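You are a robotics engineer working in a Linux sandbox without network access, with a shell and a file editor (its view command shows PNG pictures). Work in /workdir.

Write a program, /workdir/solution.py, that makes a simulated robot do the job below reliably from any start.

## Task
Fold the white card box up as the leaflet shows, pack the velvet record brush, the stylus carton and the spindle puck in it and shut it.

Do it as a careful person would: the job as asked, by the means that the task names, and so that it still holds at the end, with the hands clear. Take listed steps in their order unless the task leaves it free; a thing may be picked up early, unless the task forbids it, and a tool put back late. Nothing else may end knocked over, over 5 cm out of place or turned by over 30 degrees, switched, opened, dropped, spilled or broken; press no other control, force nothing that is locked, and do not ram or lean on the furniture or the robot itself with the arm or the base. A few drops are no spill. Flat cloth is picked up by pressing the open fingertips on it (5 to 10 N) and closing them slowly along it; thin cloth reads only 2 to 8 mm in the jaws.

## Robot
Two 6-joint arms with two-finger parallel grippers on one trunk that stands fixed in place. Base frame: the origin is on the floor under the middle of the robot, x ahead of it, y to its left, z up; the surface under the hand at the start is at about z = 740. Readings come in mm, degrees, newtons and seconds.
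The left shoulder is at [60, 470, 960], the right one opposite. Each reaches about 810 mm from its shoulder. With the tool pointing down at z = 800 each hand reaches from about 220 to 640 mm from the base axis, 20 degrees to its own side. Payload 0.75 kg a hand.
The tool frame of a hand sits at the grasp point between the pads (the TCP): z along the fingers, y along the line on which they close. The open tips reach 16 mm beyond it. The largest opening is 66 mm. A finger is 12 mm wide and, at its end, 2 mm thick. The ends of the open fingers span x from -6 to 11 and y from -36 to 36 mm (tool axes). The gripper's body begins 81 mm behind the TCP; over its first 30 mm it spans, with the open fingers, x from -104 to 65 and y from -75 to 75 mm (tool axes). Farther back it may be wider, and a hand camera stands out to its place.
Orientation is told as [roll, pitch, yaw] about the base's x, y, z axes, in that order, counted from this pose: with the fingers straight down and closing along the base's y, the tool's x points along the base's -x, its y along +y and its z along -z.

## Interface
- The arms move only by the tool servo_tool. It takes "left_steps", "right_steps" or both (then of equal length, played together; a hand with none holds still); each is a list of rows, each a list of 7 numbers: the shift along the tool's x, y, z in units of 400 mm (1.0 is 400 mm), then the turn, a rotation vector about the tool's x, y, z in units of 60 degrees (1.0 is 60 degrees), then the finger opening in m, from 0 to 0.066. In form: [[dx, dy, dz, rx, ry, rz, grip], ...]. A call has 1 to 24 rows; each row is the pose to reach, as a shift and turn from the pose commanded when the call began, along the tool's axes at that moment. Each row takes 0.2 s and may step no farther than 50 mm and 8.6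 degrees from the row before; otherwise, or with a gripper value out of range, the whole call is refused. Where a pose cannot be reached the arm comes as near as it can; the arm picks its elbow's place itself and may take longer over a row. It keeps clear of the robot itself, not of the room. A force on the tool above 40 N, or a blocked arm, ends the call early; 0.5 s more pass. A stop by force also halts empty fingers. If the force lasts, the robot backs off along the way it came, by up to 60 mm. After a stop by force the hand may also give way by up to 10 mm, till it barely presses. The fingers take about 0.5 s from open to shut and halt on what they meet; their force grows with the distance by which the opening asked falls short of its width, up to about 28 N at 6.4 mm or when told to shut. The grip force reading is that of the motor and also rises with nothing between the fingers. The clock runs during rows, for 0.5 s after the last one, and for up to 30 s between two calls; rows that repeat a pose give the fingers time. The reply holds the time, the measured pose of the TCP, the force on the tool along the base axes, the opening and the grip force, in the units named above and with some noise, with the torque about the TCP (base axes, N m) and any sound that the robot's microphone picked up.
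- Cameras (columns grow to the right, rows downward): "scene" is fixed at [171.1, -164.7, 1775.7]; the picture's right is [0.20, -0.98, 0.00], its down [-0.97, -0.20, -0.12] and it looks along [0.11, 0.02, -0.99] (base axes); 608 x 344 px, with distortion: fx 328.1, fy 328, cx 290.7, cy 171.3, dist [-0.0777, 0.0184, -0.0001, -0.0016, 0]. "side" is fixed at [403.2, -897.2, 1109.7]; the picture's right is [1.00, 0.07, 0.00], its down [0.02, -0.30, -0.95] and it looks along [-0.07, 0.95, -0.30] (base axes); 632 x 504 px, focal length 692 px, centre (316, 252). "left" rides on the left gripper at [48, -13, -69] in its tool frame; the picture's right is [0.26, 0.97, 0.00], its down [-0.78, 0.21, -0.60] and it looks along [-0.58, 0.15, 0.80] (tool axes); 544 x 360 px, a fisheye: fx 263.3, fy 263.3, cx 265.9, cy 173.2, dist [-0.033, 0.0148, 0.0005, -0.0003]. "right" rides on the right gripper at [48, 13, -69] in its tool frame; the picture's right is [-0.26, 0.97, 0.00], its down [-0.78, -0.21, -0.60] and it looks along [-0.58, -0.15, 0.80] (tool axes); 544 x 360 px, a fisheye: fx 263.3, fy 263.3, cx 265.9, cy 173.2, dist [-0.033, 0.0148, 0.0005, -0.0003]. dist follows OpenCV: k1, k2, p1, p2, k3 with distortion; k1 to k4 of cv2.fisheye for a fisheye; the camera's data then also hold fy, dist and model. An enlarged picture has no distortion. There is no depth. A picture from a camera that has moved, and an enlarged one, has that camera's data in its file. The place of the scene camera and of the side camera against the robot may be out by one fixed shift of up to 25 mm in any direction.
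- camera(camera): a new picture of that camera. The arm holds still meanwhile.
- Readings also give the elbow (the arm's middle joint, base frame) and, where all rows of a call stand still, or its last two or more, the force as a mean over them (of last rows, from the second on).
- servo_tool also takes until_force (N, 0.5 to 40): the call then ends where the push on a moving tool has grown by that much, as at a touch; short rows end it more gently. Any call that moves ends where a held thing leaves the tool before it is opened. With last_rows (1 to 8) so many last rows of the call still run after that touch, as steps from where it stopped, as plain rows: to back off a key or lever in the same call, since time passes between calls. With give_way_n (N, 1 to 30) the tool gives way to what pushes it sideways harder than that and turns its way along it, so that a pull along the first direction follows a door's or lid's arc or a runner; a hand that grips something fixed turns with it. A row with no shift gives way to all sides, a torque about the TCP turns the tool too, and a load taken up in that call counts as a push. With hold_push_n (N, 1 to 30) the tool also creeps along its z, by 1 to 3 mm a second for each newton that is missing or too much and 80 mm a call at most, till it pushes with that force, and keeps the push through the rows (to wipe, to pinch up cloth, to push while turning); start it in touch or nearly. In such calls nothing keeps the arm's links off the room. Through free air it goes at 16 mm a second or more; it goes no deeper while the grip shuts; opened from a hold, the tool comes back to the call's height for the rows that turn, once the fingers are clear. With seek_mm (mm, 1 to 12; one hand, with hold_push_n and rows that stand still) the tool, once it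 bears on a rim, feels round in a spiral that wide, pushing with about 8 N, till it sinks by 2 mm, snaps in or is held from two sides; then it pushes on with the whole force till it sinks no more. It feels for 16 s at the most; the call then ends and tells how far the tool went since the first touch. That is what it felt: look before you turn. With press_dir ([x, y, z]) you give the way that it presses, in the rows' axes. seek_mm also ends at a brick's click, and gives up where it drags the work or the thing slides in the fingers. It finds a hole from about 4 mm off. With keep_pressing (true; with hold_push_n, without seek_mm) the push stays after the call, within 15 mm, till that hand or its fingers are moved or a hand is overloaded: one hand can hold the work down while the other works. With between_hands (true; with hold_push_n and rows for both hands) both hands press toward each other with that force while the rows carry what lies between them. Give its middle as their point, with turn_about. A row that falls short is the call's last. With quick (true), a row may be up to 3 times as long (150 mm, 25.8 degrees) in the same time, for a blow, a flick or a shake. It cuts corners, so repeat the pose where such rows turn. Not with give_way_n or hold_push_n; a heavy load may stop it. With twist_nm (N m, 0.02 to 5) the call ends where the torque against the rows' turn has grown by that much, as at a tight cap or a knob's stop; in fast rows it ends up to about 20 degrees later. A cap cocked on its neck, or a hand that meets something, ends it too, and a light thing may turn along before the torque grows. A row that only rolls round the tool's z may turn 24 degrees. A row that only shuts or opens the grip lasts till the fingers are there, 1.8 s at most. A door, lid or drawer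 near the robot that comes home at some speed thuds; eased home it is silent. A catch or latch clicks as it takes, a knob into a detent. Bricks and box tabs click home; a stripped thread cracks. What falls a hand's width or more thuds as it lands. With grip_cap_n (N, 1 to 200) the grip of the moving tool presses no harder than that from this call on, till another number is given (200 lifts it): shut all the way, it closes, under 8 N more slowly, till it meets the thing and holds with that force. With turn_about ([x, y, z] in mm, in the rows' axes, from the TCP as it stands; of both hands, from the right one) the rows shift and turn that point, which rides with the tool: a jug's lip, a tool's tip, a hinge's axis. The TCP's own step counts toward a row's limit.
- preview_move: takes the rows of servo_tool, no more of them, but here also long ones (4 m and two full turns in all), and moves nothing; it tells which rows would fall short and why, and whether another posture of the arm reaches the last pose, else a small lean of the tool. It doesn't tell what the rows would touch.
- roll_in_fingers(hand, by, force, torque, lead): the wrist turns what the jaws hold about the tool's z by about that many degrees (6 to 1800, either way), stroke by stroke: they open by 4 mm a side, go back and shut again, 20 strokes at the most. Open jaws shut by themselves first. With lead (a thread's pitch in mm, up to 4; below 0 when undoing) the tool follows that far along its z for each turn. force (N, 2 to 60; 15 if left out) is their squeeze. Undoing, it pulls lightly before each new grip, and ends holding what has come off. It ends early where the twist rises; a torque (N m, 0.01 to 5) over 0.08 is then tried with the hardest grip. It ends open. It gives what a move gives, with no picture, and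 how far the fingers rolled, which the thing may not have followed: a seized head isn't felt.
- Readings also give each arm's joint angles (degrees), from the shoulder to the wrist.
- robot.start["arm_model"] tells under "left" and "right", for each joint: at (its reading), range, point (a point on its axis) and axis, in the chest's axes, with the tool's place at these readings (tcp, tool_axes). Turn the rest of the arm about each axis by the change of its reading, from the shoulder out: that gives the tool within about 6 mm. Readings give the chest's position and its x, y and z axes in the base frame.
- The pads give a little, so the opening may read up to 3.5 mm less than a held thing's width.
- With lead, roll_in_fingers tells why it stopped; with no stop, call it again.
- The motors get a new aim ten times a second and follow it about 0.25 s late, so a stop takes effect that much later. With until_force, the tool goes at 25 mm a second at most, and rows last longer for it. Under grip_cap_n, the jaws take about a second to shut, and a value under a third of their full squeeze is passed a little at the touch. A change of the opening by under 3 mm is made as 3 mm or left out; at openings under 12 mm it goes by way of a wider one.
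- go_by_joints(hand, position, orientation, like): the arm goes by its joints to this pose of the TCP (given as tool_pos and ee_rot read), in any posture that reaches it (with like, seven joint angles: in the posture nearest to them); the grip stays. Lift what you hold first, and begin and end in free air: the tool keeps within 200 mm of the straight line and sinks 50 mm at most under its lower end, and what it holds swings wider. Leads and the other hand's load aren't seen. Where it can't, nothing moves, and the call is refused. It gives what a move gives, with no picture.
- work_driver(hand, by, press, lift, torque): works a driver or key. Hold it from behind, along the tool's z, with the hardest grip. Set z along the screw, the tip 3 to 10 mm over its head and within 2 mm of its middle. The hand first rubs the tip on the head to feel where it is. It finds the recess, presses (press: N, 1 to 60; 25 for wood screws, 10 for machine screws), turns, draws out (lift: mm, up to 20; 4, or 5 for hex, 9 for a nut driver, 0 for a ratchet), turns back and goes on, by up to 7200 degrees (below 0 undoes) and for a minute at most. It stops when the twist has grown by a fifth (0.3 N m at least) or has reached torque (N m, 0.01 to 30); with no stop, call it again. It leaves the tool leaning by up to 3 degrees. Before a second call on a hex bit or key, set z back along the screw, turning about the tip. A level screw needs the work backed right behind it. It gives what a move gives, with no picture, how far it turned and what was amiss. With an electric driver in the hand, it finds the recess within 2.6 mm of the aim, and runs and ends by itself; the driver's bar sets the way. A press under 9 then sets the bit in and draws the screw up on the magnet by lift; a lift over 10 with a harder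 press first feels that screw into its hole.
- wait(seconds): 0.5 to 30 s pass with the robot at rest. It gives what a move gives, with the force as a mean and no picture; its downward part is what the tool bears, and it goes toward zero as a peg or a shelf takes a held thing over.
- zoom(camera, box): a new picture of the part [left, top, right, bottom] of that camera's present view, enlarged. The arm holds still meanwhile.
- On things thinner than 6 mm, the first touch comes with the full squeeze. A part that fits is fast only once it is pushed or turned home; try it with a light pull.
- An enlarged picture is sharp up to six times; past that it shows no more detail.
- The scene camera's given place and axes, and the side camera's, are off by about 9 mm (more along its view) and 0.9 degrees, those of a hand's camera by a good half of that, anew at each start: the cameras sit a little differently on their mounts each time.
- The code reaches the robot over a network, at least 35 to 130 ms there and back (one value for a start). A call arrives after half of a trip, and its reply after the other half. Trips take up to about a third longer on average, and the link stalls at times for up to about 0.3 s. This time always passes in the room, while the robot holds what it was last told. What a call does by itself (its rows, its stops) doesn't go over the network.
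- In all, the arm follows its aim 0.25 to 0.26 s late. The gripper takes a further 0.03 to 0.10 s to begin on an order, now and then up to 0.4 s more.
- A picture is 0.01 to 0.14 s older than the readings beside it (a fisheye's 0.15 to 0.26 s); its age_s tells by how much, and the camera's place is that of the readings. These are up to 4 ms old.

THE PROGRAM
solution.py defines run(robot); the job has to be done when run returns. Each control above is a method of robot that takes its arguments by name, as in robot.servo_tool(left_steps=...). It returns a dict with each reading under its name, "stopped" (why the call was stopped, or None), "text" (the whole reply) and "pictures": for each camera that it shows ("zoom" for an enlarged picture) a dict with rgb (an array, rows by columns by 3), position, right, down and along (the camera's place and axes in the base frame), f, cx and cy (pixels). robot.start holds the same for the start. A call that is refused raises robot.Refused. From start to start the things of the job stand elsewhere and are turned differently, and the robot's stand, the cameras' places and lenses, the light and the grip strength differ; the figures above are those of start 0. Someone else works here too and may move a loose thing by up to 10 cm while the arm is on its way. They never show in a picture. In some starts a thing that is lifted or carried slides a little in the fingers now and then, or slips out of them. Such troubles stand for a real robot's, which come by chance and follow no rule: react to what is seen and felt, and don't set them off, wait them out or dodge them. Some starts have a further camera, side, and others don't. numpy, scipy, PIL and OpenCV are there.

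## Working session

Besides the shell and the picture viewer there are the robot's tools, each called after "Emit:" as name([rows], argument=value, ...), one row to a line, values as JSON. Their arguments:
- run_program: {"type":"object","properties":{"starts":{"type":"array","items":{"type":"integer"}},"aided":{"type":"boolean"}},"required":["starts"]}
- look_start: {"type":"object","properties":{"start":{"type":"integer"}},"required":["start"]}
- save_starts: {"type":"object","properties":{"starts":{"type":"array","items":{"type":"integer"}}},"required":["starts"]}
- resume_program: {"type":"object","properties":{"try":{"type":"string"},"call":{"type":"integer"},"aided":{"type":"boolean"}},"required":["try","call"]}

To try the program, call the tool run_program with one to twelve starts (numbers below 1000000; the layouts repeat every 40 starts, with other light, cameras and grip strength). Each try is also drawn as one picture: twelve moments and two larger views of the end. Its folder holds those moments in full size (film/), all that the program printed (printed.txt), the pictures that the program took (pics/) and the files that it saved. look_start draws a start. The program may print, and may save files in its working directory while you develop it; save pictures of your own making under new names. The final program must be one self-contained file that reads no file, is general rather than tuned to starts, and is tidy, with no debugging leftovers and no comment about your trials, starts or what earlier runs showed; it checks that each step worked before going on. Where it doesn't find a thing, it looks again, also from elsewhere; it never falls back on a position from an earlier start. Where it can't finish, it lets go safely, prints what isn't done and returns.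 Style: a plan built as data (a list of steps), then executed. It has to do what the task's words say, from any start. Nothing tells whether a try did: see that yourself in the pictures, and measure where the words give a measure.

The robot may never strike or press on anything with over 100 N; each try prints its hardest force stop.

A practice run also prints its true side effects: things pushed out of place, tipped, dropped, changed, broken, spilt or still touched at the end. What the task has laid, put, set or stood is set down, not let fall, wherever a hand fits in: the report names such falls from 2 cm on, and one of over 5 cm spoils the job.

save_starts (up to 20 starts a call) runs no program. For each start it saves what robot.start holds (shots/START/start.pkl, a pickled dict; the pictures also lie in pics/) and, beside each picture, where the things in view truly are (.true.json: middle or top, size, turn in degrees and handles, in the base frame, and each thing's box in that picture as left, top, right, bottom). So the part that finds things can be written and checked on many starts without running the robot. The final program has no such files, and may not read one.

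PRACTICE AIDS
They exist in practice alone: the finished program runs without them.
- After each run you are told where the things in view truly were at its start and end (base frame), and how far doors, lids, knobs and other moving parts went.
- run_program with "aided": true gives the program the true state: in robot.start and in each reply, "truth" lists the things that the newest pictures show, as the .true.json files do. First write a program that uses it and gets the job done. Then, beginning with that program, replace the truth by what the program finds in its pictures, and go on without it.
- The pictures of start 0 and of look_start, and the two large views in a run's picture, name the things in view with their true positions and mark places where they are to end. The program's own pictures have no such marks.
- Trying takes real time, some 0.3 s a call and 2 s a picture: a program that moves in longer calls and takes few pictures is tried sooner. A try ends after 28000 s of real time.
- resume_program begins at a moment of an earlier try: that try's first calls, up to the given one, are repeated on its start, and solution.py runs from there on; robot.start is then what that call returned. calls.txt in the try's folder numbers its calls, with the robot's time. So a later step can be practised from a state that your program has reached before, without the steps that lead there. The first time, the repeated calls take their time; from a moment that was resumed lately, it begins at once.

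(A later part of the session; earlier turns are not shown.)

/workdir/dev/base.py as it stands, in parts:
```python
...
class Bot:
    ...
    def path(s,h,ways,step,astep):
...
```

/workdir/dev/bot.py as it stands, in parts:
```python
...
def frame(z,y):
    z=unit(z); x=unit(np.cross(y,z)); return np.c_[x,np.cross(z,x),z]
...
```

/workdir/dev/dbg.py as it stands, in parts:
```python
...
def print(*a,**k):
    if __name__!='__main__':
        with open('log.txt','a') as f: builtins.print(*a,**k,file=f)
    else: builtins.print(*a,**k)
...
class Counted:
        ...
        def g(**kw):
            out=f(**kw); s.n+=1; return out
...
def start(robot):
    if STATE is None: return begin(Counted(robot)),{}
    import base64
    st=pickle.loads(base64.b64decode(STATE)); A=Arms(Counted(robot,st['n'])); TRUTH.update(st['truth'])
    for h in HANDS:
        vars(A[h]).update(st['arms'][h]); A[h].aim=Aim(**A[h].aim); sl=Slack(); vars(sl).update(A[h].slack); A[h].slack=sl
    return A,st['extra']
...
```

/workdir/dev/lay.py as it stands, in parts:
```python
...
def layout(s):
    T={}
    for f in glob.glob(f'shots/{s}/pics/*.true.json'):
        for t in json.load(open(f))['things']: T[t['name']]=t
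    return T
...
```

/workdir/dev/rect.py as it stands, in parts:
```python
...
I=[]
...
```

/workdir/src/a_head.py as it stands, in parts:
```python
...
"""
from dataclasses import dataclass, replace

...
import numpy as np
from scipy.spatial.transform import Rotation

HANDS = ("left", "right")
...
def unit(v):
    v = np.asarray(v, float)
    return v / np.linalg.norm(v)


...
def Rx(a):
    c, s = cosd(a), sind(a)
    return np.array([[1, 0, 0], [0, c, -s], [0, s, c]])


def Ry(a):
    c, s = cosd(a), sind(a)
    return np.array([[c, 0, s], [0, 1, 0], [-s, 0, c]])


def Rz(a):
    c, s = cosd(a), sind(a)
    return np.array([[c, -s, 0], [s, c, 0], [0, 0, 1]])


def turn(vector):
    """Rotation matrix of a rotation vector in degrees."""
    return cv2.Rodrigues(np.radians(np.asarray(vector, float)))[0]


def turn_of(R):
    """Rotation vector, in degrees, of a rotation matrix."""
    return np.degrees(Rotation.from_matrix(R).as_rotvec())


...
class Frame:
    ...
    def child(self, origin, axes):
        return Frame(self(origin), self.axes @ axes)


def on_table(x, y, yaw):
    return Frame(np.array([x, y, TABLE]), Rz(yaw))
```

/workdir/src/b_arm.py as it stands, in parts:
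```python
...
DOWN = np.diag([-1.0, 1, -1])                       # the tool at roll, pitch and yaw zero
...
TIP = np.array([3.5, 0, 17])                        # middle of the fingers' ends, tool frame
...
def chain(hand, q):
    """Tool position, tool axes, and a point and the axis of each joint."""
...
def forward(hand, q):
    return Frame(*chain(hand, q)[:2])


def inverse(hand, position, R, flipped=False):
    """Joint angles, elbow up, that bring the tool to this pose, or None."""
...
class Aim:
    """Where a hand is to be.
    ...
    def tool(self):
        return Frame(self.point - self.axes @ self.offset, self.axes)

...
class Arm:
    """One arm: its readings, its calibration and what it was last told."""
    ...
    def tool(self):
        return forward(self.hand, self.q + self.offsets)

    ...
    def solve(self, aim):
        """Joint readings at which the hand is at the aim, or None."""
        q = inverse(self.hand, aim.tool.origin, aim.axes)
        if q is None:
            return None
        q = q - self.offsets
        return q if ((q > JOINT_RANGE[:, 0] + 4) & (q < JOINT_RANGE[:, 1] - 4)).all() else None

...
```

```bash
cd /workdir; mkdir -p old; cp -r src old/src_ctx5; cp dev/dbg.py old/dbg_ctx5.py
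cat > src/c_box.py <<'E'

# ---------------------------------------------------------------- the box

CARD = 3.0
WALL_TOP = 56.3                                     # height of the rolled front wall


@dataclass
class Panel:
    """A panel of the flat blank: its parent, the middle of its crease, the way it points from there."""
    parent: str
    crease: tuple
    heading: float
    outline: list

    @cached_property
    def flat(self):
        """Frame of the crease on the flat blank: x across the panel, y along the crease, z to the inside."""
        return Frame(np.array([*self.crease, CARD / 2]), Rz(self.heading))

    @cached_property
    def corners(self):
        return self.flat.local([(x, y, CARD / 2) for x, y in self.outline])

    @cached_property
    def length(self):
        return self.corners[:, 0].max()


def mirrored(outline, sx=-1, sy=1):
    return [(sx * x, sy * y) for x, y in outline][::sx * sy]


def both_halves(outline):
    return outline + mirrored(outline)


SIDE = [(86.6, -79.1), (140, -79.1), (140, 79.1), (86.6, 79.1)]
EAR = [(89.8, 78.2), (137.8, 78.2), (137.8, 119), (127.7, 138.6), (89.8, 138.6)]
TAB = [(32, -196.5), (62.5, -196.5), (65, -193.4), (29.5, -193.4)]
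WING = [(82, 141.5), (92, 143.5), (101, 150), (109, 159), (118, 173.5), (127.3, 191), (127.3, 264.3), (82, 281.4)]
PANELS = {
    "floor": Panel(None, (0, 0), 0, both_halves([(86.6, -81.6), (86.6, 81.6)])),
    "right side": Panel("floor", (86.6, 0), 0, SIDE),
    "left side": Panel("floor", (-86.6, 0), 180, mirrored(SIDE)),
    "right back ear": Panel("right side", (113.8, 78.2), 90, EAR),
    "left back ear": Panel("left side", (-113.8, 78.2), 90, mirrored(EAR)),
    "right front ear": Panel("right side", (113.8, -78.2), -90, mirrored(EAR, 1, -1)),
    "left front ear": Panel("left side", (-113.8, -78.2), -90, mirrored(EAR, -1, -1)),
    "front wall": Panel("floor", (0, -81.6), -90, both_halves([(88, -134.8), (88, -81.6)])),
    "wall top": Panel("front wall", (0, -134.8), -90, both_halves([(84.2, -141.4), (84.2, -134.8)])),
    "inner wall": Panel("wall top", (0, -141.4), -90, both_halves([(81.2, -193.4), (84, -141.4)])),
    "right tab": Panel("inner wall", (47, -193.4), -90, TAB),
    "left tab": Panel("inner wall", (-47, -193.4), -90, mirrored(TAB)),
    "back wall": Panel("floor", (0, 81.6), 90, both_halves([(87, 81.6), (87, 134.6)])),
    "lid": Panel("back wall", (0, 134.6), 90, both_halves([(82.3, 134.6), (82.3, 288.8)])),
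    "right wing": Panel("lid", (82, 228), 0, WING),
    "left wing": Panel("lid", (-82, 228), 180, mirrored(WING)),
    "flap": Panel("lid", (0, 288.8), 90, both_halves([(77.3, 288.8), (65.8, 333.4)])),
}
CREASES = [name for name, panel in PANELS.items() if panel.parent and not name.endswith("tab")]


def carried_by(name):
    """The panel and all that hang on it."""
    return [name] + [far for near, panel in PANELS.items() if panel.parent == name for far in carried_by(near)]


class Solid:
    """A panel as a convex slab with white faces and dark cut edges, and points along its rims."""

    def __init__(self, name):
        panel = PANELS[name]
        creases = [other.flat for other in PANELS.values() if other.parent == name] + [panel.flat] * bool(panel.parent)
        normals, limits, white, rims = [Z, -Z], [CARD / 2] * 2, [True] * 2, []
        for a, b in zip(panel.corners, np.roll(panel.corners, -1, 0)):
            along, length = unit(b - a), np.linalg.norm(b - a)
            folded = any(abs(crease.local(panel.flat((a + b) / 2))[0]) < 1.2 for crease in creases)
            normals.append(np.cross(along, Z))
            limits.append(normals[-1] @ a)
            white.append(folded)
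            for s in np.linspace(3, length - 3, int(length / 6) * (length > 8)):
                rims += [[*(a + along * s + Z * z), *along, 0.9 if folded else 0.4] for z in (CARD / 2, -CARD / 2)]
        self.normals, self.limits, self.white, self.rims = map(np.array, (normals, limits, white, rims))

    def strike(self, origin, rays):
        """How far each ray goes before it meets the slab, and whether it meets white card there."""
        slope = rays @ self.normals.T
        far = (self.limits - self.normals @ origin) / np.where(slope == 0, 1e-12, slope)
        entry = np.where(slope < 0, far, -np.inf)
        meets = (entry.max(1) < np.where(slope >= 0, far, np.inf).min(1)) & (entry.max(1) > 0)
        return np.where(meets, entry.max(1), np.inf), self.white[entry.argmax(1)]


SOLIDS = {name: Solid(name) for name in PANELS}


class Box:
    """The box at a place (x, y, yaw) with its creases folded by the given angles."""

    def __init__(self, place=(0, 0, 0), angle=()):
        self.place = np.array(place, float)
        self.angle = {**dict.fromkeys(PANELS, 0.0), **dict(angle)}
        self.frame = on_table(*place)
        self.panels = {}

    def folded(self, angle):
        return Box(self.place, {**self.angle, **angle})

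    def moved(self, place):
        return Box(place, self.angle)

    def crease(self, name):
        """Frame of a panel's crease, with x where the panel would lie if it were not folded."""
        panel = PANELS[name]
        if not panel.parent:
            return self.frame.child(panel.flat.origin, panel.flat.axes)
        parent = PANELS[panel.parent].flat
        return self.panel(panel.parent).child(parent.local(panel.flat.origin), parent.axes.T @ panel.flat.axes)

    def panel(self, name):
        if name not in self.panels:
            self.panels[name] = self.crease(name).child(np.zeros(3), Ry(-self.angle[name]))
        return self.panels[name]

    def corners(self):
        return np.vstack([self.panel(name)(panel.corners) for name, panel in PANELS.items()])

    def strike(self, origin, rays):
        """How far each ray goes before it meets the box, and whether it meets white card there."""
        nearest, white = np.full(len(rays), np.inf), np.zeros(len(rays), bool)
        for name, solid in SOLIDS.items():
            far, pale = solid.strike(self.panel(name).local(origin), rays @ self.panel(name).axes)
            white = np.where(far < nearest, pale, white)
            nearest = np.minimum(far, nearest)
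        return nearest, white

E
sed -i 's/^from dataclasses import dataclass, replace/from dataclasses import dataclass, replace\nfrom functools import cached_property\nfrom itertools import product/' src/a_head.py
python3 - <<'E'
s=open('/workdir/src/a_head.py').read()
s=s.replace("""    v = np.asarray(v, float)
    return v / np.linalg.norm(v)""","""    v = np.asarray(v, float)
    return v / (np.linalg.norm(v, axis=-1, keepdims=True) + 1e-12)""")
open('/workdir/src/a_head.py','w').write(s)
E
cat > src/d_eye.py <<'E'

# ---------------------------------------------------------------- pictures

def sample(image, pixels, outside=np.nan):
    """Values of an image at an array of pixel positions."""
    flat = np.asarray(pixels, np.float32).reshape(-1, 2)
    rows = np.resize(flat, (len(flat) // 1024 + 1, 1024, 2))
    values = cv2.remap(image, rows, None, cv2.INTER_LINEAR, borderValue=(outside,) * 4)
    return values.reshape(-1, *image.shape[2:])[:len(flat)].reshape(*pixels.shape[:-1], *image.shape[2:])


def blurred(image, sigma):
    return cv2.GaussianBlur(image, (0, 0), sigma)


def disc(size):
    return cv2.getStructuringElement(cv2.MORPH_ELLIPSE, (size, size))


class View:
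    """A picture with its camera; q are the joint readings of the arm that carries the camera, if one does."""

    def __init__(self, camera, picture, q=None):
        self.camera, self.lens, self.q = camera, picture, q
        axes = np.array([picture[key] for key in ("right", "down", "along")], float).T
        self.told = Frame(np.array(picture["position"], float), Rotation.from_matrix(axes).as_matrix())
        self.frame = self.told
        self.rgb = picture["rgb"].astype(np.float32)
        pale = blurred(np.maximum(1.5 * self.rgb[..., 2] - 0.5 * self.rgb[..., 0], 0), 0.6)
        white = np.percentile(pale, 98)
        self.pale = pale / white
        dark = (blurred(self.rgb.max(2), 1) < 0.27 * white).astype(np.uint8)
        self.hidden = cv2.dilate(cv2.morphologyEx(dark, cv2.MORPH_OPEN, disc(9)), disc(7)).astype(np.float32)
        self.slopes = {}

    def pixels(self, points):
        """Where points of the base frame lie in the picture."""
        lens, local = self.lens, self.frame.local(points)
        across, depth = local[..., :2], local[..., 2:]
        radius = np.linalg.norm(across, axis=-1, keepdims=True) + 1e-9
        off_axis = np.arctan2(radius, depth)
        if lens.get("model") == "fisheye":
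            flat = across / radius * off_axis * np.polyval([*lens["dist"][::-1], 1], off_axis ** 2)
        else:
            flat = across / np.maximum(depth, 1)
            if lens.get("model"):
                k1, k2, p1, p2, k3 = lens["dist"]
                r2 = (flat ** 2).sum(-1, keepdims=True)
                flat = flat * (np.polyval([k3, k2, k1, 1], r2) + 2 * flat @ [[p2], [p1]]) + r2 * [p2, p1]
        pixels = flat * [lens["f"], lens.get("fy", lens["f"])] + [lens["cx"], lens["cy"]]
        return np.where(off_axis < 1.15, pixels, -1e3)

    def shows(self, pixels):
        """Whether the picture shows anything but the black gripper at these pixels."""
        return sample(self.hidden, pixels, 1.0) < 0.1

    def agreement(self, pixels, normals, sigma):
        """How well the picture darkens along the normals at these pixels, from -1 to 1."""
        if sigma not in self.slopes:
            smooth = blurred(np.sqrt(self.pale), sigma)
            slope = -np.dstack(np.gradient(smooth)[::-1]) * sigma
            slope /= np.linalg.norm(slope, axis=2, keepdims=True) + 0.04
            self.slopes[sigma] = (slope * (blurred(self.hidden, sigma / 2) < 0.3)[..., None]).astype(np.float32)
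        along = (sample(self.slopes[sigma], pixels, 0.0) * normals).sum(-1)
        return along * abs(along)

    def nearest_edges(self, pixels, normals, window):
        """How far along each normal the nearest clear step from white to dark lies, and whether one does."""
        steps = np.arange(-window - 2, window + 2.1, 0.5)
        line = pixels[:, None] + normals[:, None] * steps[:, None]
        aside = normals[:, None, ::-1] * [1.7, -1.7]
        profile = sum(sample(self.pale, line + aside * k) for k in (-1, 0, 1)) / 3
        drop = np.nan_to_num(profile[:, :-4] - profile[:, 4:])
        steps, rows = steps[2:-2], np.arange(len(pixels))
        best = (drop * np.exp(-0.4 * (steps / window) ** 2))[:, 1:-1].argmax(1) + 1
        for _ in range(2):
            best = np.clip(best + np.argmax([drop[rows, best + k] for k in (-1, 0, 1)], 0) - 1, 1, len(steps) - 2)
        before, peak, after = (drop[rows, best + k] for k in (-1, 0, 1))
        offset = steps[best] + 0.25 * np.clip((before - after) / np.minimum(before - 2 * peak + after, -1e-4), -1, 1)
        found = (peak >= np.maximum(before, after)) & (peak > 0.03 + 0.12 * np.nan_to_num(profile[rows, best]))
        return offset, found & self.shows(pixels + normals * offset[:, None])


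class Rims:
    """Points on the rims of some panels that a view should show as steps from white to dark."""

    def __init__(self, view, box, names=PANELS):
        panel = np.concatenate([[name] * len(SOLIDS[name].rims) for name in names])
        points = np.vstack([box.panel(name)(SOLIDS[name].rims[:, :3]) for name in names])
        along = np.vstack([SOLIDS[name].rims[:, 3:6] @ box.panel(name).axes.T for name in names])
        doubt = np.concatenate([SOLIDS[name].rims[:, 6] for name in names])
        eye = view.frame.origin
        rays, far = unit(points - eye), np.linalg.norm(points - eye, axis=1)
        aside = unit(np.cross(rays, along))
        keep = np.flatnonzero(view.shows(view.pixels(points)) & (abs((rays * along).sum(1)) < 0.95))
        fan = rays[keep] + aside[keep] * np.array([0, -2.2, -0.9, 0.9, 2.2])[:, None, None] / view.lens["f"]
        meets, white = (a.reshape(5, -1) for a in box.strike(eye, fan.reshape(-1, 3)))
        way = white[1:3].sum(0) - white[3:].sum(0)
        clear = (abs(way) == 2) & (meets[0] > far[keep] - 2)
        keep, way = keep[clear], way[clear] / 2
        self.panel, self.points, self.doubt = panel[keep], points[keep], doubt[keep]
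        self.pixels = view.pixels(self.points)
        normals = unit(view.pixels(self.points + along[keep]) - self.pixels)[:, ::-1] * [1, -1]
        darker = view.pixels(self.points + aside[keep] * way[:, None]) - self.pixels
        self.normals = normals * np.sign((normals * darker).sum(1, keepdims=True))


def screws(axes, points):
    """Motions, as (shift of the origin, turn), of turns by one degree about axes through points."""
    axes = np.radians(np.atleast_2d(axes))
    return np.c_[np.cross(points, axes), axes]


def slides(axes):
    return np.c_[axes, np.zeros_like(axes)]


class Tracker:
    """One Kalman filter for the errors of the joints and cameras, the place of the box and its folds."""

    SLOT = {"left": np.arange(12), "right": np.arange(12, 24), "scene": np.arange(24, 30),
            "place": np.arange(30, 33), **{name: np.array([33 + i]) for i, name in enumerate(CREASES)}}
    JITTER = np.array([0.4, 0.4, 0.4, 0.12, 0.12, 0.12])    # what the calibration leaves in each picture

    def __init__(self):
        arm = [1.2, 1.2, 1.5, 2.2, 2.2, 2.2, 3, 3, 3, 0.45, 0.45, 0.45]
        self.state = np.zeros(33 + len(CREASES))
        self.doubt = np.diag(np.r_[arm, arm, [16] * 3, [0.8] * 3, 300, 300, 90, [0.2] * len(CREASES)] ** 2)

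    @property
    def box(self):
        return Box(self.state[self.SLOT["place"]], {name: self.state[self.SLOT[name][0]] for name in CREASES})

    def offsets(self, hand):
        return self.state[self.SLOT[hand][:6]]

    def spread(self, name):
        return np.sqrt(self.doubt.diagonal()[self.SLOT[name]])

    def expect(self, name, value, spread):
        """Forget what was known of the place or of a crease, and expect this instead."""
        slot = self.SLOT[name]
        self.state[slot] = value
        self.doubt[slot, :] = self.doubt[:, slot] = 0
        self.doubt[slot, slot] = np.square(spread)

    def loosen(self, name, spread):
        self.doubt[self.SLOT[name], self.SLOT[name]] += np.square(spread)

    def aim_view(self, view, jitter=0.0):
        """Give the view its corrected camera. Returns how each of its errors would move that camera."""
        errors = self.state[self.SLOT[view.camera]]
        camera, axes, joints = view.told, np.eye(3), np.zeros((0, 6))
        if view.camera in HANDS:
            read = forward(view.camera, view.q)
            position, axes, pivots, pivot_axes = chain(view.camera, view.q + errors[:6])
            camera = Frame(position, axes).child(read.local(camera.origin), read.axes.T @ camera.axes)
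            joints = screws(pivot_axes, pivots)
        mount = errors[-6:] + jitter
        view.frame = Frame(camera.origin + axes @ mount[:3], turn(axes @ mount[3:]) @ camera.axes)
        return np.vstack([joints, slides(axes.T), screws(axes.T, view.frame.origin)])

    def hunt(self, views, reach, swing, step, names=PANELS):
        """Look for the box within a reach and a swing of its place, and expect it where it fits best."""
        box = self.box
        shifts = np.arange(-(reach // step), reach // step + 1) * step
        shifts = np.array(list(product(shifts, shifts, [0])), float)
        yaws = np.arange(-(swing // (step / 3)), swing // (step / 3) + 1) * step / 3
        score = np.zeros((len(yaws), len(shifts)))
        for view in views:
            self.aim_view(view)
            for i, yaw in enumerate(yaws):
                rims = Rims(view, box.moved(box.place + [0, 0, yaw]), names)
                if len(rims.points):
                    scale = view.lens["f"] / np.median(np.linalg.norm(rims.points - view.frame.origin, axis=1))
                    few = slice(None, None, 2)
                    score[i] += view.agreement(view.pixels(rims.points[few] + shifts[:, None]), rims.normals[few],
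                                               round(max(0.55 * step * scale, 1.2), 1)).sum(1)
        i, j = np.unravel_index(score.argmax(), score.shape)
        self.expect("place", box.place + [*shifts[j, :2], yaws[i]], [step + 2, step + 2, step / 3 + 1])

    def scan(self, views, ranges):
        """Try the angles of some creases over their ranges, and expect those that fit best."""
        box, names = self.box, list(dict.fromkeys(far for name in ranges for far in carried_by(name)))
        for view in views:
            self.aim_view(view)

        def score(angles):
            rims = [Rims(view, box.folded(dict(zip(ranges, angles))), names) for view in views]
            return sum((view.agreement(rim.pixels, rim.normals, 1.5) - 0.12).sum() for view, rim in zip(views, rims))

        step = 2.0 if len(ranges) == 1 else 3.0
        best = max(product(*(np.arange(low, high + 1, step) for low, high in ranges.values())), key=score)
        for name, angle in zip(ranges, best):
            self.expect(name, angle, 4.0)

    def fit(self, views, windows=(7, 4, 3, 3)):
        """Fit the model to the edges in the views. Returns the rim points in view and which of them fit."""
        n, count = len(self.state), len(views)
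        prior = np.r_[self.state, np.zeros(6 * count)]
        known = block_diag(np.linalg.inv(self.doubt), np.diag(np.tile(self.JITTER ** -2, count)))
        state = prior.copy()
        for window in windows:
            box, parts = self.box, []
            for k, view in enumerate(views):
                own = n + 6 * k + np.arange(6)
                motions = self.aim_view(view, state[own])
                rims = Rims(view, box)
                offset, found = view.nearest_edges(rims.pixels, rims.normals, window)
                pull = np.stack([((view.pixels(rims.points + axis) - rims.pixels) * rims.normals).sum(1)
                                 for axis in np.eye(3)], 1)
                wrench = np.c_[pull, np.cross(rims.points, pull)]
                slope = np.zeros((len(offset), len(state)))
                slope[:, self.SLOT[view.camera]] = -wrench @ motions.T
                slope[:, own] = -wrench @ motions[-6:].T
                slope[:, self.SLOT["place"]] = wrench @ np.vstack([slides([X, Y]), screws(Z, box.frame.origin)]).T
                for name in CREASES:
                    crease, moves = box.crease(name), np.isin(rims.panel, carried_by(name))
                    slope[:, self.SLOT[name]] = wrench @ screws(-crease.axes[:, 1], crease.origin).T * moves[:, None]
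                noise = np.hypot(0.4, rims.doubt * np.linalg.norm(pull, axis=1))
                parts.append((slope, offset, noise, found, rims.panel))
            slope, offset, noise, found, panel = map(np.concatenate, zip(*parts))
            change, scale = np.zeros(len(state)), np.maximum(1.5 * noise, window / 3.5)
            for k in range(5):
                misfit = offset - slope @ change
                weight = found / (1 + (misfit / scale / (1 if k else 3)) ** 2) ** 2 / (1.6 * scale) ** 2
                total = known + slope.T @ (slope * weight[:, None])
                change = np.linalg.solve(total, slope.T @ (weight * offset) - known @ (state - prior))
            state += change
            self.state = state[:n].copy()
        self.doubt = np.linalg.inv(total)[:n, :n]
        return panel, found & (abs(misfit) < 2.5 * noise)

E
sed -i 's/^from scipy.spatial.transform import Rotation/from scipy.linalg import block_diag\nfrom scipy.spatial.transform import Rotation/' src/a_head.py
cat > dev/off.py <<'E'
# offline helpers
import glob,pickle,json,time,sys
for f in sorted(glob.glob('src/*.py')): exec(open(f).read())
np.set_printoptions(precision=2,suppress=True,linewidth=200)
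def overlay(T,view,box=None,scale=2,win=3):
    box=box or T.box; r=Rims(view,box); o=cv2.resize(np.clip(view.rgb,0,255).astype(np.uint8)[:,:,::-1],None,fx=scale,fy=scale)
    off,found=view.nearest_edges(r.pixels,r.normals,win)
    for p,d,f in zip(r.pixels,off,found): cv2.circle(o,tuple(map(int,(p+.5)*scale)),1,(0,200,0) if f and abs(d)<1.3 else (0,0,255),-1)
    return o
def grid(I,cols,out='pics/a.png'):
    H=max(i.shape[0] for i in I); W=max(i.shape[1] for i in I); I=[cv2.copyMakeBorder(i,0,H-i.shape[0],0,W-i.shape[1],0) for i in I]
    while len(I)%cols: I.append(I[0]*0)
    cv2.imwrite(out,np.vstack([np.hstack(I[k:k+cols]) for k in range(0,len(I),cols)]))
def qof(r,h): return Arm(h,r).q
E
cat > dev/t2.py <<'E'
exec(open('dev/off.py').read())
TT,data=pickle.load(open('runs/005_start8/data.pkl','rb')); print(TT['white card box'])
T=Tracker(); T.expect('place',(360,50,8),(30,30,8)); I=[]
for k,D in enumerate(data):
    v=View(D['h'],D['pic'],qof(D['r'],D['h'])); t=time.time()
    first=T.spread(D['h'])[4]>1
    if k==0: T.hunt([v],60,12,6)
    p,ok=T.fit([v],(30,20,12,7,4,3,3) if first else (12,7,4,3,3))
    print(D['h'],len(p),ok.mean().round(2),T.box.place,T.offsets(D['h']),T.spread(D['h'])[:6],round(time.time()-t,1))
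    if k%4==0: I.append(overlay(T,v,scale=1.3))
print(T.state); grid(I[:4],2)
E
python3 dev/t2.py
```

```text
{'name': 'white card box', 'centre': [343.0, 69.0, 741.0], 'size': [173.0, 163.0, 3.0], 'yaw': 3.0, 'tilt': 0, 'foot_top_z': [740.0, 743.0]}
left 203 0.99 [348.78  66.85   5.49] [-0.4  -0.14 -0.32  2.4   0.94  0.04] [0.85 0.76 0.98 0.79 0.84 1.83] 0.5
left 125 0.99 [345.87  67.59   3.54] [-1.07 -0.37  0.16  2.44  0.3  -2.43] [0.76 0.44 0.68 0.37 0.57 0.86] 0.1
left 136 0.99 [344.94  68.83   3.69] [-1.05 -0.26  0.06  2.56  0.16 -2.36] [0.74 0.4  0.54 0.23 0.34 0.74] 0.1
left 166 0.99 [344.77  68.92   3.69] [-1.07 -0.3   0.1   2.6   0.16 -2.42] [0.72 0.33 0.48 0.19 0.3  0.57] 0.1
left 196 0.99 [345.03  68.75   3.69] [-1.07 -0.26  0.03  2.59  0.16 -2.42] [0.72 0.29 0.42 0.17 0.28 0.55] 0.1
left 143 0.99 [345.    68.68   3.64] [-1.1  -0.2  -0.07  2.59  0.26 -2.48] [0.72 0.28 0.37 0.14 0.23 0.52] 0.1
left 196 1.0 [345.04  68.61   3.63] [-1.1  -0.18 -0.09  2.59  0.27 -2.48] [0.72 0.25 0.34 0.12 0.22 0.51] 0.1
left 119 0.99 [344.82  68.83   3.61] [-1.13 -0.21 -0.06  2.61  0.26 -2.54] [0.71 0.21 0.3  0.11 0.2  0.5 ] 0.1
left 250 0.99 [345.08  68.58   3.59] [-1.13 -0.18 -0.13  2.6   0.28 -2.55] [0.71 0.19 0.25 0.09 0.18 0.48] 0.1
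left 193 1.0 [345.04  68.5    3.65] [-1.13 -0.15 -0.14  2.61  0.28 -2.5 ] [0.71 0.18 0.24 0.09 0.16 0.48] 0.1
left 179 0.99 [345.14  68.37   3.65] [-1.13 -0.13 -0.18  2.62  0.29 -2.49] [0.71 0.17 0.23 0.09 0.16 0.48] 0.1
left 171 0.99 [345.12  68.53   3.67] [-1.13 -0.17 -0.17  2.61  0.31 -2.46] [0.71 0.17 0.23 0.09 0.15 0.48] 0.1
left 170 1.0 [345.1   68.61   3.68] [-1.14 -0.18 -0.18  2.61  0.33 -2.44] [0.71 0.17 0.22 0.09 0.15 0.47] 0.1
left 129 0.99 [345.11  68.6    3.7 ] [-1.13 -0.18 -0.17  2.61  0.32 -2.43] [0.71 0.17 0.22 0.09 0.15 0.47] 0.1
right 160 0.99 [343.86  67.62   3.52] [ 0.85 -0.07 -0.71 -0.47 -1.29  0.17] [0.36 0.63 1.16 0.59 0.83 0.88] 0.1
right 193 1.0 [344.01  67.68   3.54] [ 0.9  -0.29  0.04 -0.51 -2.06  0.15] [0.28 0.37 0.67 0.33 0.41 0.72] 0.1
right 186 1.0 [345.08  68.9    3.66] [ 0.54 -0.33  0.27 -0.57 -2.05 -0.25] [0.21 0.32 0.5  0.29 0.38 0.65] 0.1
right 156 1.0 [345.69  69.35   3.75] [ 0.5  -0.27  0.18 -0.58 -2.04 -0.37] [0.17 0.28 0.47 0.24 0.35 0.57] 0.1
right 160 1.0 [345.95  69.53   3.79] [ 0.47 -0.28  0.15 -0.55 -2.05 -0.45] [0.14 0.24 0.42 0.21 0.33 0.51] 0.1
right 140 0.99 [345.71  69.54   3.74] [ 0.46 -0.34  0.23 -0.55 -2.12 -0.4 ] [0.12 0.22 0.4  0.2  0.3  0.49] 0.1
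right 179 1.0 [345.75  69.61   3.75] [ 0.46 -0.34  0.25 -0.55 -2.16 -0.41] [0.12 0.21 0.31 0.16 0.25 0.48] 0.1
right 195 0.98 [345.75  69.75   3.74] [ 0.46 -0.3   0.24 -0.5  -2.2  -0.45] [0.12 0.19 0.27 0.14 0.22 0.47] 0.1
right 154 1.0 [345.73  69.93   3.73] [ 0.42 -0.32  0.3  -0.41 -2.35 -0.51] [0.1  0.18 0.25 0.11 0.19 0.47] 0.1
right 156 0.99 [345.68  69.9    3.72] [ 0.42 -0.33  0.31 -0.41 -2.35 -0.5 ] [0.1  0.18 0.25 0.11 0.19 0.47] 0.1
right 171 0.99 [345.67  69.96   3.71] [ 0.42 -0.35  0.31 -0.43 -2.34 -0.48] [0.1  0.18 0.25 0.11 0.19 0.47] 0.1
right 230 1.0 [345.64  69.94   3.71] [ 0.43 -0.36  0.33 -0.42 -2.34 -0.48] [0.1  0.17 0.24 0.1  0.18 0.46] 0.1
right 168 0.99 [345.63  70.15   3.69] [ 0.43 -0.36  0.39 -0.4  -2.47 -0.46] [0.09 0.17 0.22 0.09 0.15 0.46] 0.1
right 223 0.99 [345.72  70.24   3.7 ] [ 0.43 -0.34  0.36 -0.4  -2.47 -0.48] [0.09 0.15 0.21 0.09 0.14 0.46] 0.1
[ -1.33  -0.3    0.01   2.64   0.27  -2.63   2.07   1.84  -2.22   0.11   0.65   0.08   0.43  -0.34   0.36  -0.4   -2.47  -0.48  -5.7   -4.03  -0.87  -0.4   -0.     0.03   0.     0.     0.     0.
   0.     0.   345.72  70.24   3.7    0.07  -0.07   0.09   0.07   0.06  -0.05  -0.04  -0.03  -0.02   0.05   0.05   0.04  -0.02  -0.1 ]
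```

```bash
cd /workdir; cat >> dev/t2.py <<'E'
OFF8={'left':[-1.11,-0.3,0.04,2.84,0.3,-2.88],'right':[0.68,-0.72,1.15,-0.36,-2.83,0.07]}
for h,p,R in(('left',(480,110,743),Ry(-45)),('left',(320,30,743),Ry(45)),('left',(400,300,743),Rx(-40)),('right',(400,-130,743),Rx(-40)),('right',(400,-190,743),Rx(40)),('right',(330,-300,743),Rx(0))):
    a=Aim(np.array(p,float),R@DOWN); q=inverse(h,a.tool.origin,a.axes)-T.offsets(h); t=forward(h,q+OFF8[h])
    _,_,pts,ax=chain(h,q); J=np.radians(np.cross(ax,a.point-pts)).T; s=T.SLOT[h][:6]
    print(h,t(TIP)-a.point,turn_of(t.axes@a.axes.T),'sd',np.sqrt(np.diag(J@T.doubt[np.ix_(s,s)]@J.T)))
for D in data[::2]: print(D['h'][0],np.round(D['r'][D['h']+'_tool_pos']),np.round(D['r'][D['h']+'_ee_rot']),end=';')
E
python3 dev/t2.py | tail -7
```

```text
right 171 0.99 [345.67  69.96   3.71] [ 0.42 -0.35  0.31 -0.43 -2.34 -0.48] [0.1  0.18 0.25 0.11 0.19 0.47] 0.1
right 230 1.0 [345.64  69.94   3.71] [ 0.43 -0.36  0.33 -0.42 -2.34 -0.48] [0.1  0.17 0.24 0.1  0.18 0.46] 0.1
right 168 0.99 [345.63  70.15   3.69] [ 0.43 -0.36  0.39 -0.4  -2.47 -0.46] [0.09 0.17 0.22 0.09 0.15 0.46] 0.1
right 223 0.99 [345.72  70.24   3.7 ] [ 0.43 -0.34  0.36 -0.4  -2.47 -0.48] [0.09 0.15 0.21 0.09 0.14 0.46] 0.1
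[ -1.33  -0.3    0.01   2.64   0.27  -2.63   2.07   1.84  -2.22   0.11   0.65   0.08   0.43  -0.34   0.36  -0.4   -2.47  -0.48  -5.7   -4.03  -0.87  -0.4   -0.     0.03   0.     0.     0.     0.
   0.     0.   345.72  70.24   3.7    0.07  -0.07   0.09   0.07   0.06  -0.05  -0.04  -0.03  -0.02   0.05   0.05   0.04  -0.02  -0.1 ]
left [-1.74 -1.16 -0.37] [ 0.14  0.11 -0.22] sd [1.05 0.87 1.17]Traceback (most recent call last):
  File "/workdir/dev/t2.py", line 14, in <module>
    a=Aim(np.array(p,float),R@DOWN); q=inverse(h,a.tool.origin,a.axes)-T.offsets(h); t=forward(h,q+OFF8[h])
                                       ~~~~~~~~~~~~~~~~~~~~~~~~~~~~~~~^~~~~~~~~~~~~
TypeError: unsupported operand type(s) for -: 'NoneType' and 'float'
```

View /workdir/pics/a.png

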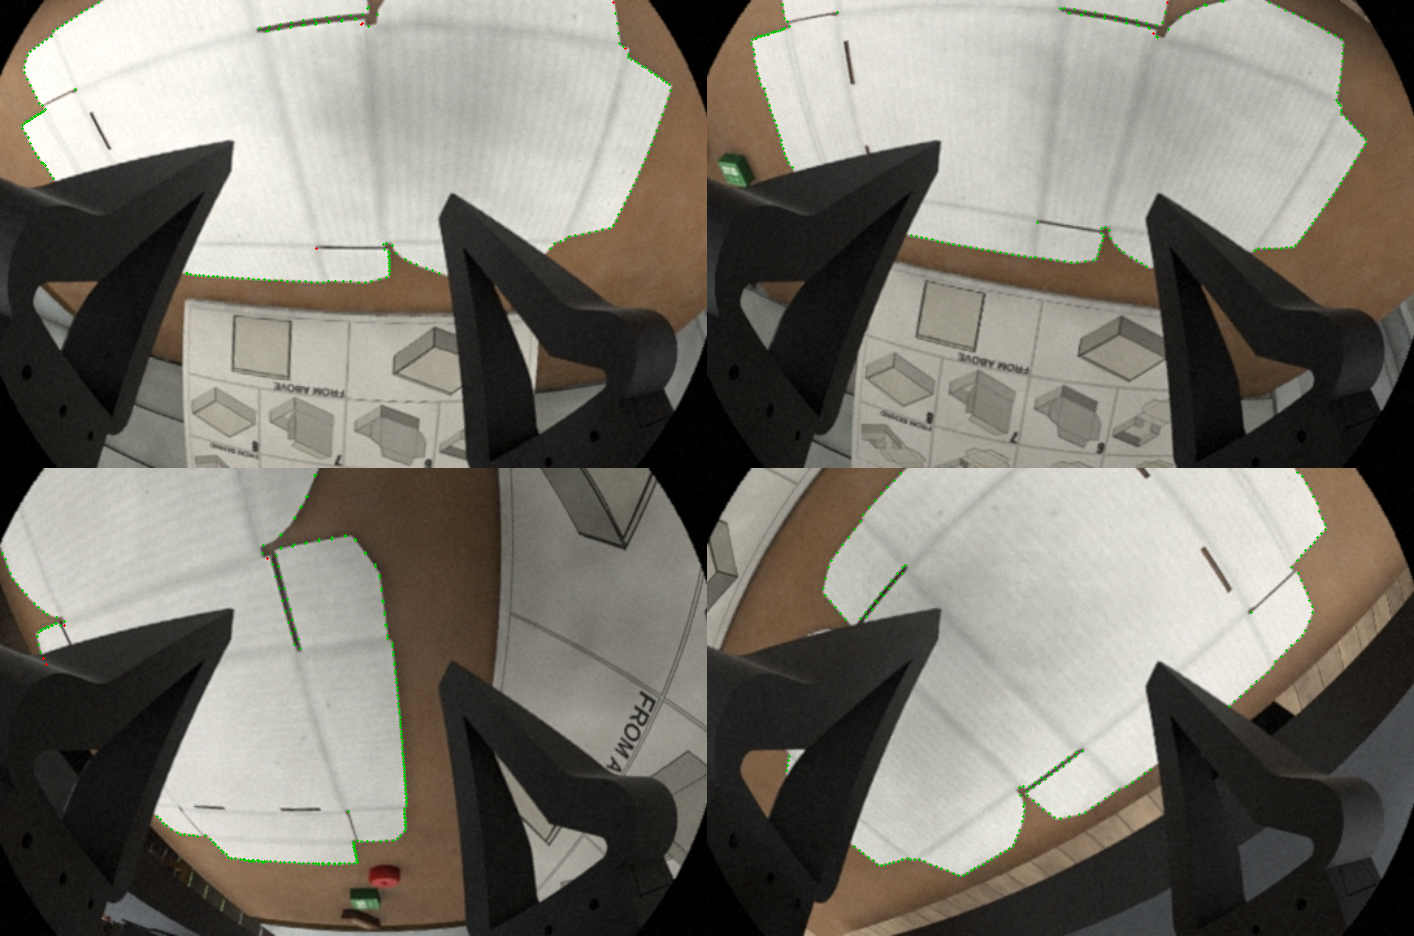

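```bash
cd /workdir; cat >> dev/off.py <<'E'
def loadpic(f):
    d=json.load(open(f+'.json')); d=d.get('camera',d) if isinstance(d.get('camera'),dict) else d
    d['rgb']=cv2.imread(f+'.png')[:,:,::-1].copy(); return d
def q_from_cam(h,pic):
    s=1 if h=='left' else -1
    M=Rotation.from_matrix(np.array([[s*.256,-.7756,-.577],[.9667,s*.2054,s*.153],[0,-.5968,.8024]])).as_matrix()
    R=np.array([pic[k] for k in('right','down','along')]).T@M.T; R=Rotation.from_matrix(R).as_matrix()
    return inverse(h,np.array(pic['position'])-R@[47.8,-s*12.8,-69.2],R)
E
cat runs/054_start8/pics/461_right.json | head -c 600; echo
cat > dev/t3.py <<'E'
exec(open('dev/t2.py').read().split('print(T.state)')[0].replace("    print(D","    0 and print(D"))
V=[]
for f in('461_right','464_right','466_right','467_left'):
    p=loadpic('runs/054_start8/pics/'+f); h=f.split('_')[1]; V.append(View(h,p,q_from_cam(h,p)))
ang={'right side':85,'left side':85,'right back ear':90,'left back ear':90,'right front ear':90,'left front ear':90,'front wall':90,'wall top':85,'inner wall':95,'back wall':50,'lid':30,'right wing':85,'left wing':85,'flap':50}
import copy
T0=T
for vs in([V[0]],[V[1]],[V[2]],[V[0],V[3]],V):
    T=copy.deepcopy(T0); T.expect('place',(408,-5,7),(10,10,3))
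    for k,a in ang.items(): T.expect(k,a,8 if k not in('wall top','inner wall','front wall') else 1)
    t=time.time(); T.hunt(vs,18,6,3,[n for n in PANELS if n not in carried_by('back wall')]); t1=time.time(); a=T.box.place
    T.scan(vs,{'back wall':(25,65),'lid':(5,45)}); t2=time.time(); b=T.box.angle['back wall'],T.box.angle['lid']
    p,ok=T.fit(vs)
    print(a,b,len(p),ok.mean().round(2),T.box.place,T.spread('place'),round(t1-t,1),round(t2-t1,1)); print('   ',' '.join(f"{''.join(w[0] for w in k.split())}={T.box.angle[k]:.1f}({T.spread(k)[0]:.1f})" for k in CREASES))
grid([overlay(T,v,scale=1.6) for v in V],2)
E
python3 dev/t3.py; grep -o 'lidup.*' runs/050_start8/log.txt; python3 -c "
import pickle;t=pickle.load(open('runs/050_start8/cp_lidup.pkl','rb'))['truth'];print({k:v for k,v in t.items() if len(k)<5})"
```

```text
{"position": [395.7, -194.9, 999.4], "right": [-0.9627, 0.2693, 0.0262], "down": [0.2354, 0.7857, 0.5721], "along": [0.1335, 0.5569, -0.8198], "f": 263.3, "cx": 265.9, "cy": 173.2, "fy": 263.3, "dist": [-0.033, 0.0148, 0.0005, -0.0003], "model": "fisheye", "age_s": 0.202}
{'name': 'white card box', 'centre': [343.0, 69.0, 741.0], 'size': [173.0, 163.0, 3.0], 'yaw': 3.0, 'tilt': 0, 'foot_top_z': [740.0, 743.0]}
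[396.   4.   4.] (np.float64(43.0), np.float64(14.0)) 130 0.96 [399.93   4.87   4.65] [1.31 1.1  0.33] 0.2 1.9
    rs=89.8(0.9) ls=88.9(1.0) rbe=90.6(7.5) lbe=90.0(8.0) rfe=90.0(8.0) lfe=90.0(8.0) fw=89.7(0.9) wt=85.0(1.0) iw=95.0(1.0) bw=45.6(2.2) l=17.4(3.0) rw=91.6(1.8) lw=87.0(1.0) f=50.0(8.0)
[396.   4.   6.] (np.float64(34.0), np.float64(35.0)) 152 0.7 [399.09   4.42   4.53] [2.29 1.19 0.38] 0.2 1.3
    rs=89.0(2.3) ls=80.3(2.4) rbe=91.9(6.1) lbe=90.0(8.0) rfe=90.0(8.0) lfe=88.6(7.0) fw=89.7(0.8) wt=85.0(1.0) iw=95.0(1.0) bw=34.1(2.1) l=32.2(2.6) rw=89.1(2.5) lw=85.0(8.0) f=49.1(3.0)
[405.   1.   2.] (np.float64(64.0), np.float64(32.0)) 55 0.89 [400.95   4.15   3.95] [1.56 1.61 0.49] 0.1 0.7
    rs=85.0(8.0) ls=88.0(1.0) rbe=90.0(8.0) lbe=90.0(8.0) rfe=90.0(8.0) lfe=90.0(8.0) fw=90.0(1.0) wt=85.0(1.0) iw=95.0(1.0) bw=63.8(4.0) l=31.9(4.0) rw=85.0(8.0) lw=91.1(2.0) f=50.0(8.0)
[396.   4.   4.] (np.float64(40.0), np.float64(26.0)) 256 0.73 [399.33   4.25   4.6 ] [1.1  0.99 0.26] 0.5 3.9
    rs=89.5(0.9) ls=89.3(0.9) rbe=90.5(7.4) lbe=90.0(8.0) rfe=90.0(8.0) lfe=90.0(8.0) fw=89.7(0.9) wt=85.0(1.0) iw=95.0(1.0) bw=41.7(1.4) l=23.0(1.7) rw=91.2(0.9) lw=87.0(0.9) f=54.3(3.5)
[396.   4.   4.] (np.float64(37.0), np.float64(29.0)) 469 0.8 [399.59   4.54   4.67] [0.85 0.84 0.16] 0.8 5.8
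    rs=89.8(0.6) ls=89.0(0.5) rbe=92.3(5.6) lbe=90.0(8.0) rfe=90.0(8.0) lfe=89.5(7.8) fw=89.5(0.7) wt=85.0(1.0) iw=95.0(1.0) bw=40.6(1.3) l=24.4(1.7) rw=91.4(0.8) lw=86.9(0.8) f=55.9(1.7)
lidup call 386 t=867.1
{'box': (397, 3, 741, 4, 0), 'BW': 41.1, 'LS': 89.7, 'RS': 90.0, 'FW': 89.5, 'LBE': 96.4, 'RBE': 96.7, 'WT': 83.5, 'LFE': 89.6, 'RFE': 89.6, 'IW': 95.7, 'LID': 22.3, 'RW': 91.9, 'LW': 87.5, 'FL': 55.1}
```

View /workdir/pics/a.png

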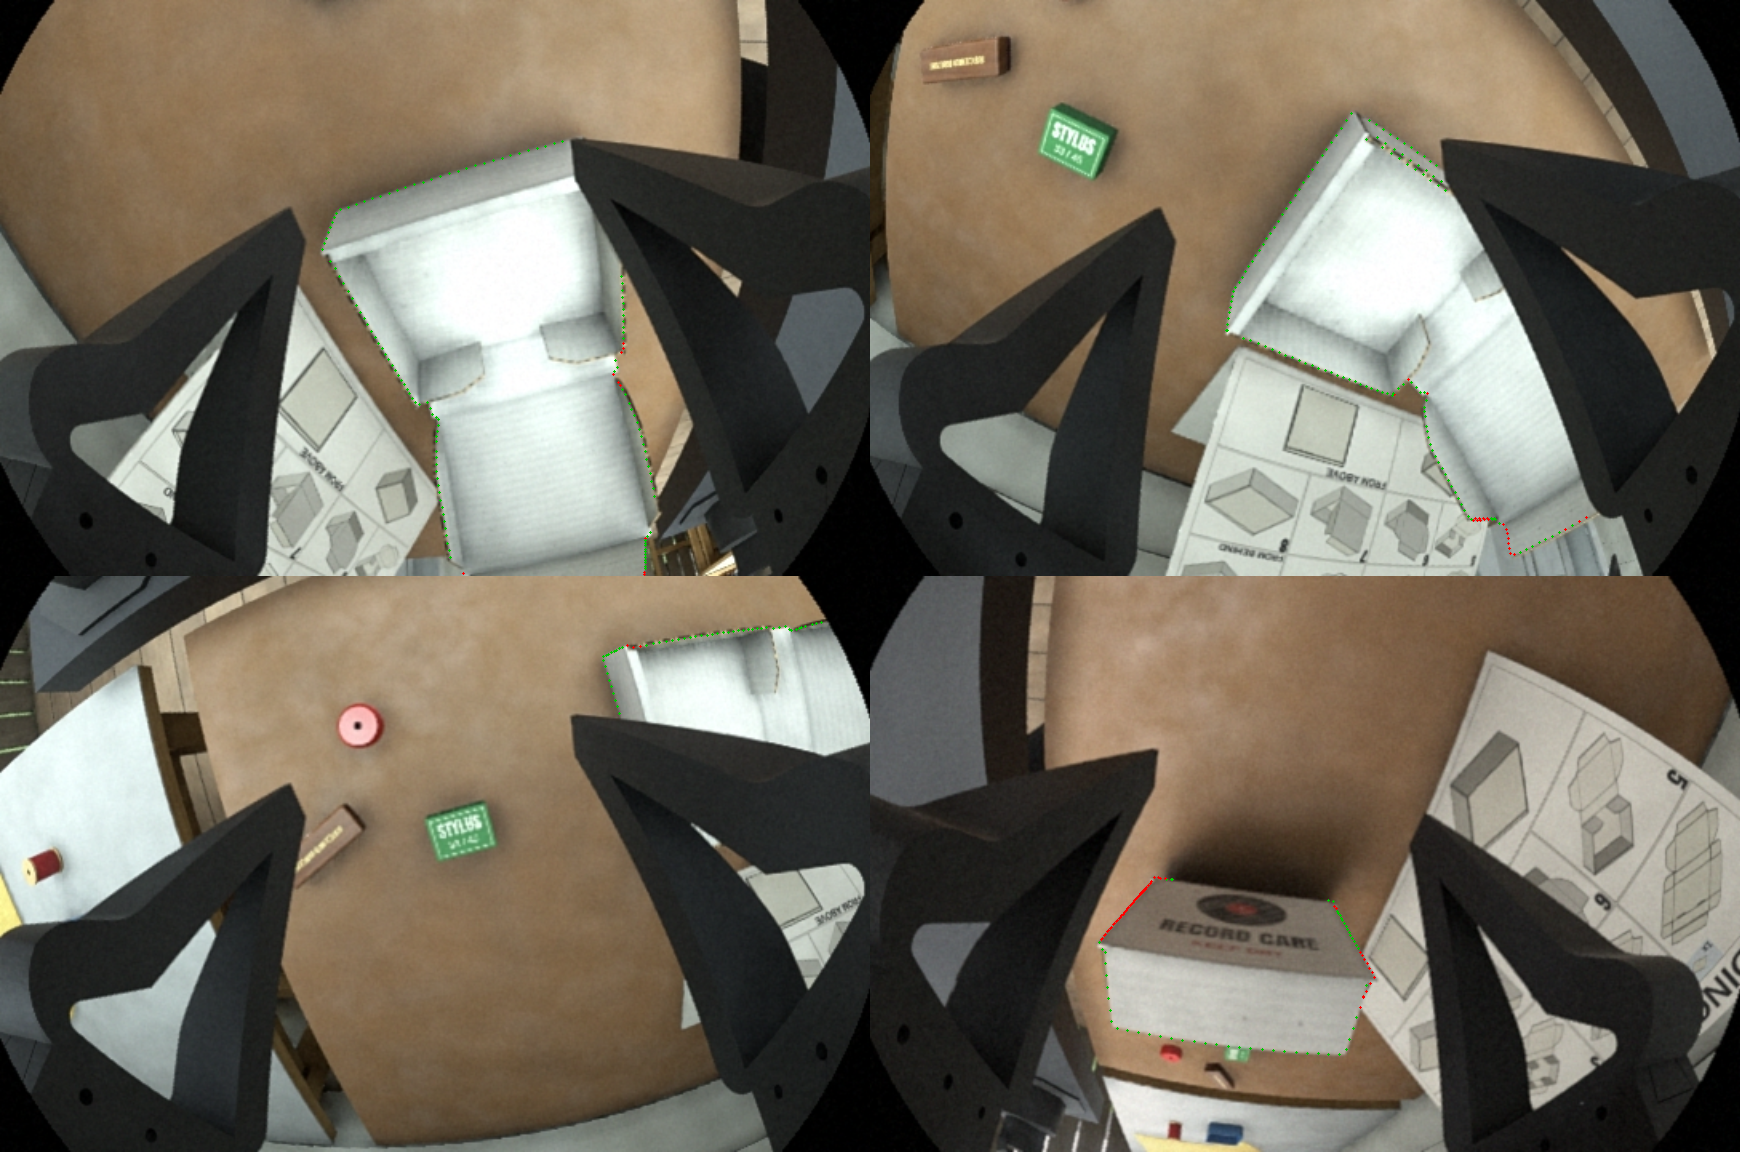

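```bash
cd /workdir; python3 - <<'E'
s=open('src/d_eye.py').read()
s=s.replace("""        way = white[1:3].sum(0) - white[3:].sum(0)
        clear = (abs(way) == 2) & (meets[0] > far[keep] - 2)
        keep, way = keep[clear], way[clear] / 2
""","""        way = 1.0 * (white[1] & white[2] & ~white[3]) - (white[4] & white[3] & ~white[2])
        clear = (way != 0) & (meets[0] > far[keep] - 2)
        keep, way = keep[clear], way[clear]
""")
open('src/d_eye.py','w').write(s)
E
python3 dev/t3.py | grep rs= | cut -c1-80
cat > dev/t4.py <<'E'
exec(open('dev/off.py').read()); sys.path.insert(0,'dev'); from lay import layout
I=[]
for s in range(20):
    S=pickle.load(open(f'shots/{s}/start.pkl','rb')); v=View('scene',S['pictures']['scene']); L=layout(s); b=L['white card box']
    T=Tracker(); T.expect('place',(370,110,0),(300,300,90)); t=time.time(); T.hunt([v],220,60,12); a=T.box.place
    T.hunt([v],16,6,4); T.loosen('place',(30,30,3)); p,ok=T.fit([v]); print(s,a,T.box.place-[*b['centre'][:2],b['yaw']],len(p),ok.mean().round(2),round(time.time()-t,1))
    T.expect('place',[*b['centre'][:2],b['yaw']],(1,1,.5)); T.state[24:30]=0; T.doubt[24:30,24:30]=np.diag([16,16,16,.8,.8,.8])**2;T.doubt[24:30,:24]=0
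    T.fit([v],(20,12,7,4,3,3)); T.aim_view(v)
    for n in('velvet record brush',):
        c=np.array(L[n]['centre']); g=np.mgrid[70:-70:-.8,70:-70:-.8]; P=np.dstack([g[0]+c[0],g[1]+c[1],g[0]*0+750])
        I.append(np.clip(sample(v.rgb,v.pixels(P),0.),0,255).astype(np.uint8)[:,:,::-1].copy())
grid(I,10)
E
python3 dev/t4.py
```

```text
    rs=89.7(0.9) ls=88.9(1.0) rbe=96.3(1.8) lbe=96.7(1.9) rfe=90.0(8.0) lfe=90.0
    rs=87.0(1.1) ls=82.4(1.0) rbe=97.4(1.1) lbe=98.3(2.1) rfe=90.0(8.0) lfe=90.0
    rs=85.0(8.0) ls=88.1(0.9) rbe=90.0(8.0) lbe=97.1(2.2) rfe=90.0(8.0) lfe=90.0
    rs=89.5(0.9) ls=89.2(0.9) rbe=96.4(1.7) lbe=96.7(1.8) rfe=90.0(8.0) lfe=90.0
    rs=89.7(0.5) ls=89.0(0.4) rbe=96.7(0.9) lbe=97.0(1.1) rfe=90.0(8.0) lfe=89.5
0 [310. -10.   4.] [23.08 19.91 -1.69] 354 0.45 2.3
1 [454. 254.  32.] [ 8.66  5.27 -0.14] 372 0.85 2.4
2 [514. 170.  -8.] [14.02 14.58 -0.36] 386 0.81 2.4
3 [370. 134.  -4.] [-16.16  -7.71   0.61] 390 0.87 2.4
4 [382.  50. -32.] [ 1.25 15.71  0.43] 390 0.75 2.2
5 [406.  74. -20.] [5.82 4.51 0.35] 314 0.95 2.1
6 [370. 134.  20.] [-6.6  -4.89 -0.15] 374 0.68 2.5
7 [310. 110.  12.] [-3.63  0.78 -0.47] 383 0.66 2.3
8 [346.  74.   4.] [ 1.71 -1.63  0.88] 345 0.82 2.1
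9 [250.   2.   0.] [-9.36 -5.12  0.28] 314 0.98 2.2
10 [370. -22.  40.] [-0.84 -5.22 -0.74] 382 0.74 2.2
11 [418. 194.  16.] [ 4.41  2.75 -0.74] 332 0.84 2.1
12 [334. 170. -16.] [ 7.8  11.39  0.16] 370 0.56 2.3
13 [262. 158. -28.] [-4.57 25.49 -0.  ] 343 0.5 2.2
14 [502. 122. -16.] [ 6.88  0.61 -0.69] 393 0.98 2.1
15 [406. 170. -20.] [1.85 5.4  0.39] 366 0.86 2.2
16 [370. 218.  36.] [10.27 14.06 -0.19] 353 0.61 2.3
17 [346. 122.  -8.] [10.56 11.15  0.66] 398 0.83 2.3
18 [334. 134.  28.] [ 5.24 -1.61 -0.43] 390 0.68 2.4
19 [322.  50.  -4.] [28.47  4.99  4.88] 364 0.41 2.2
```

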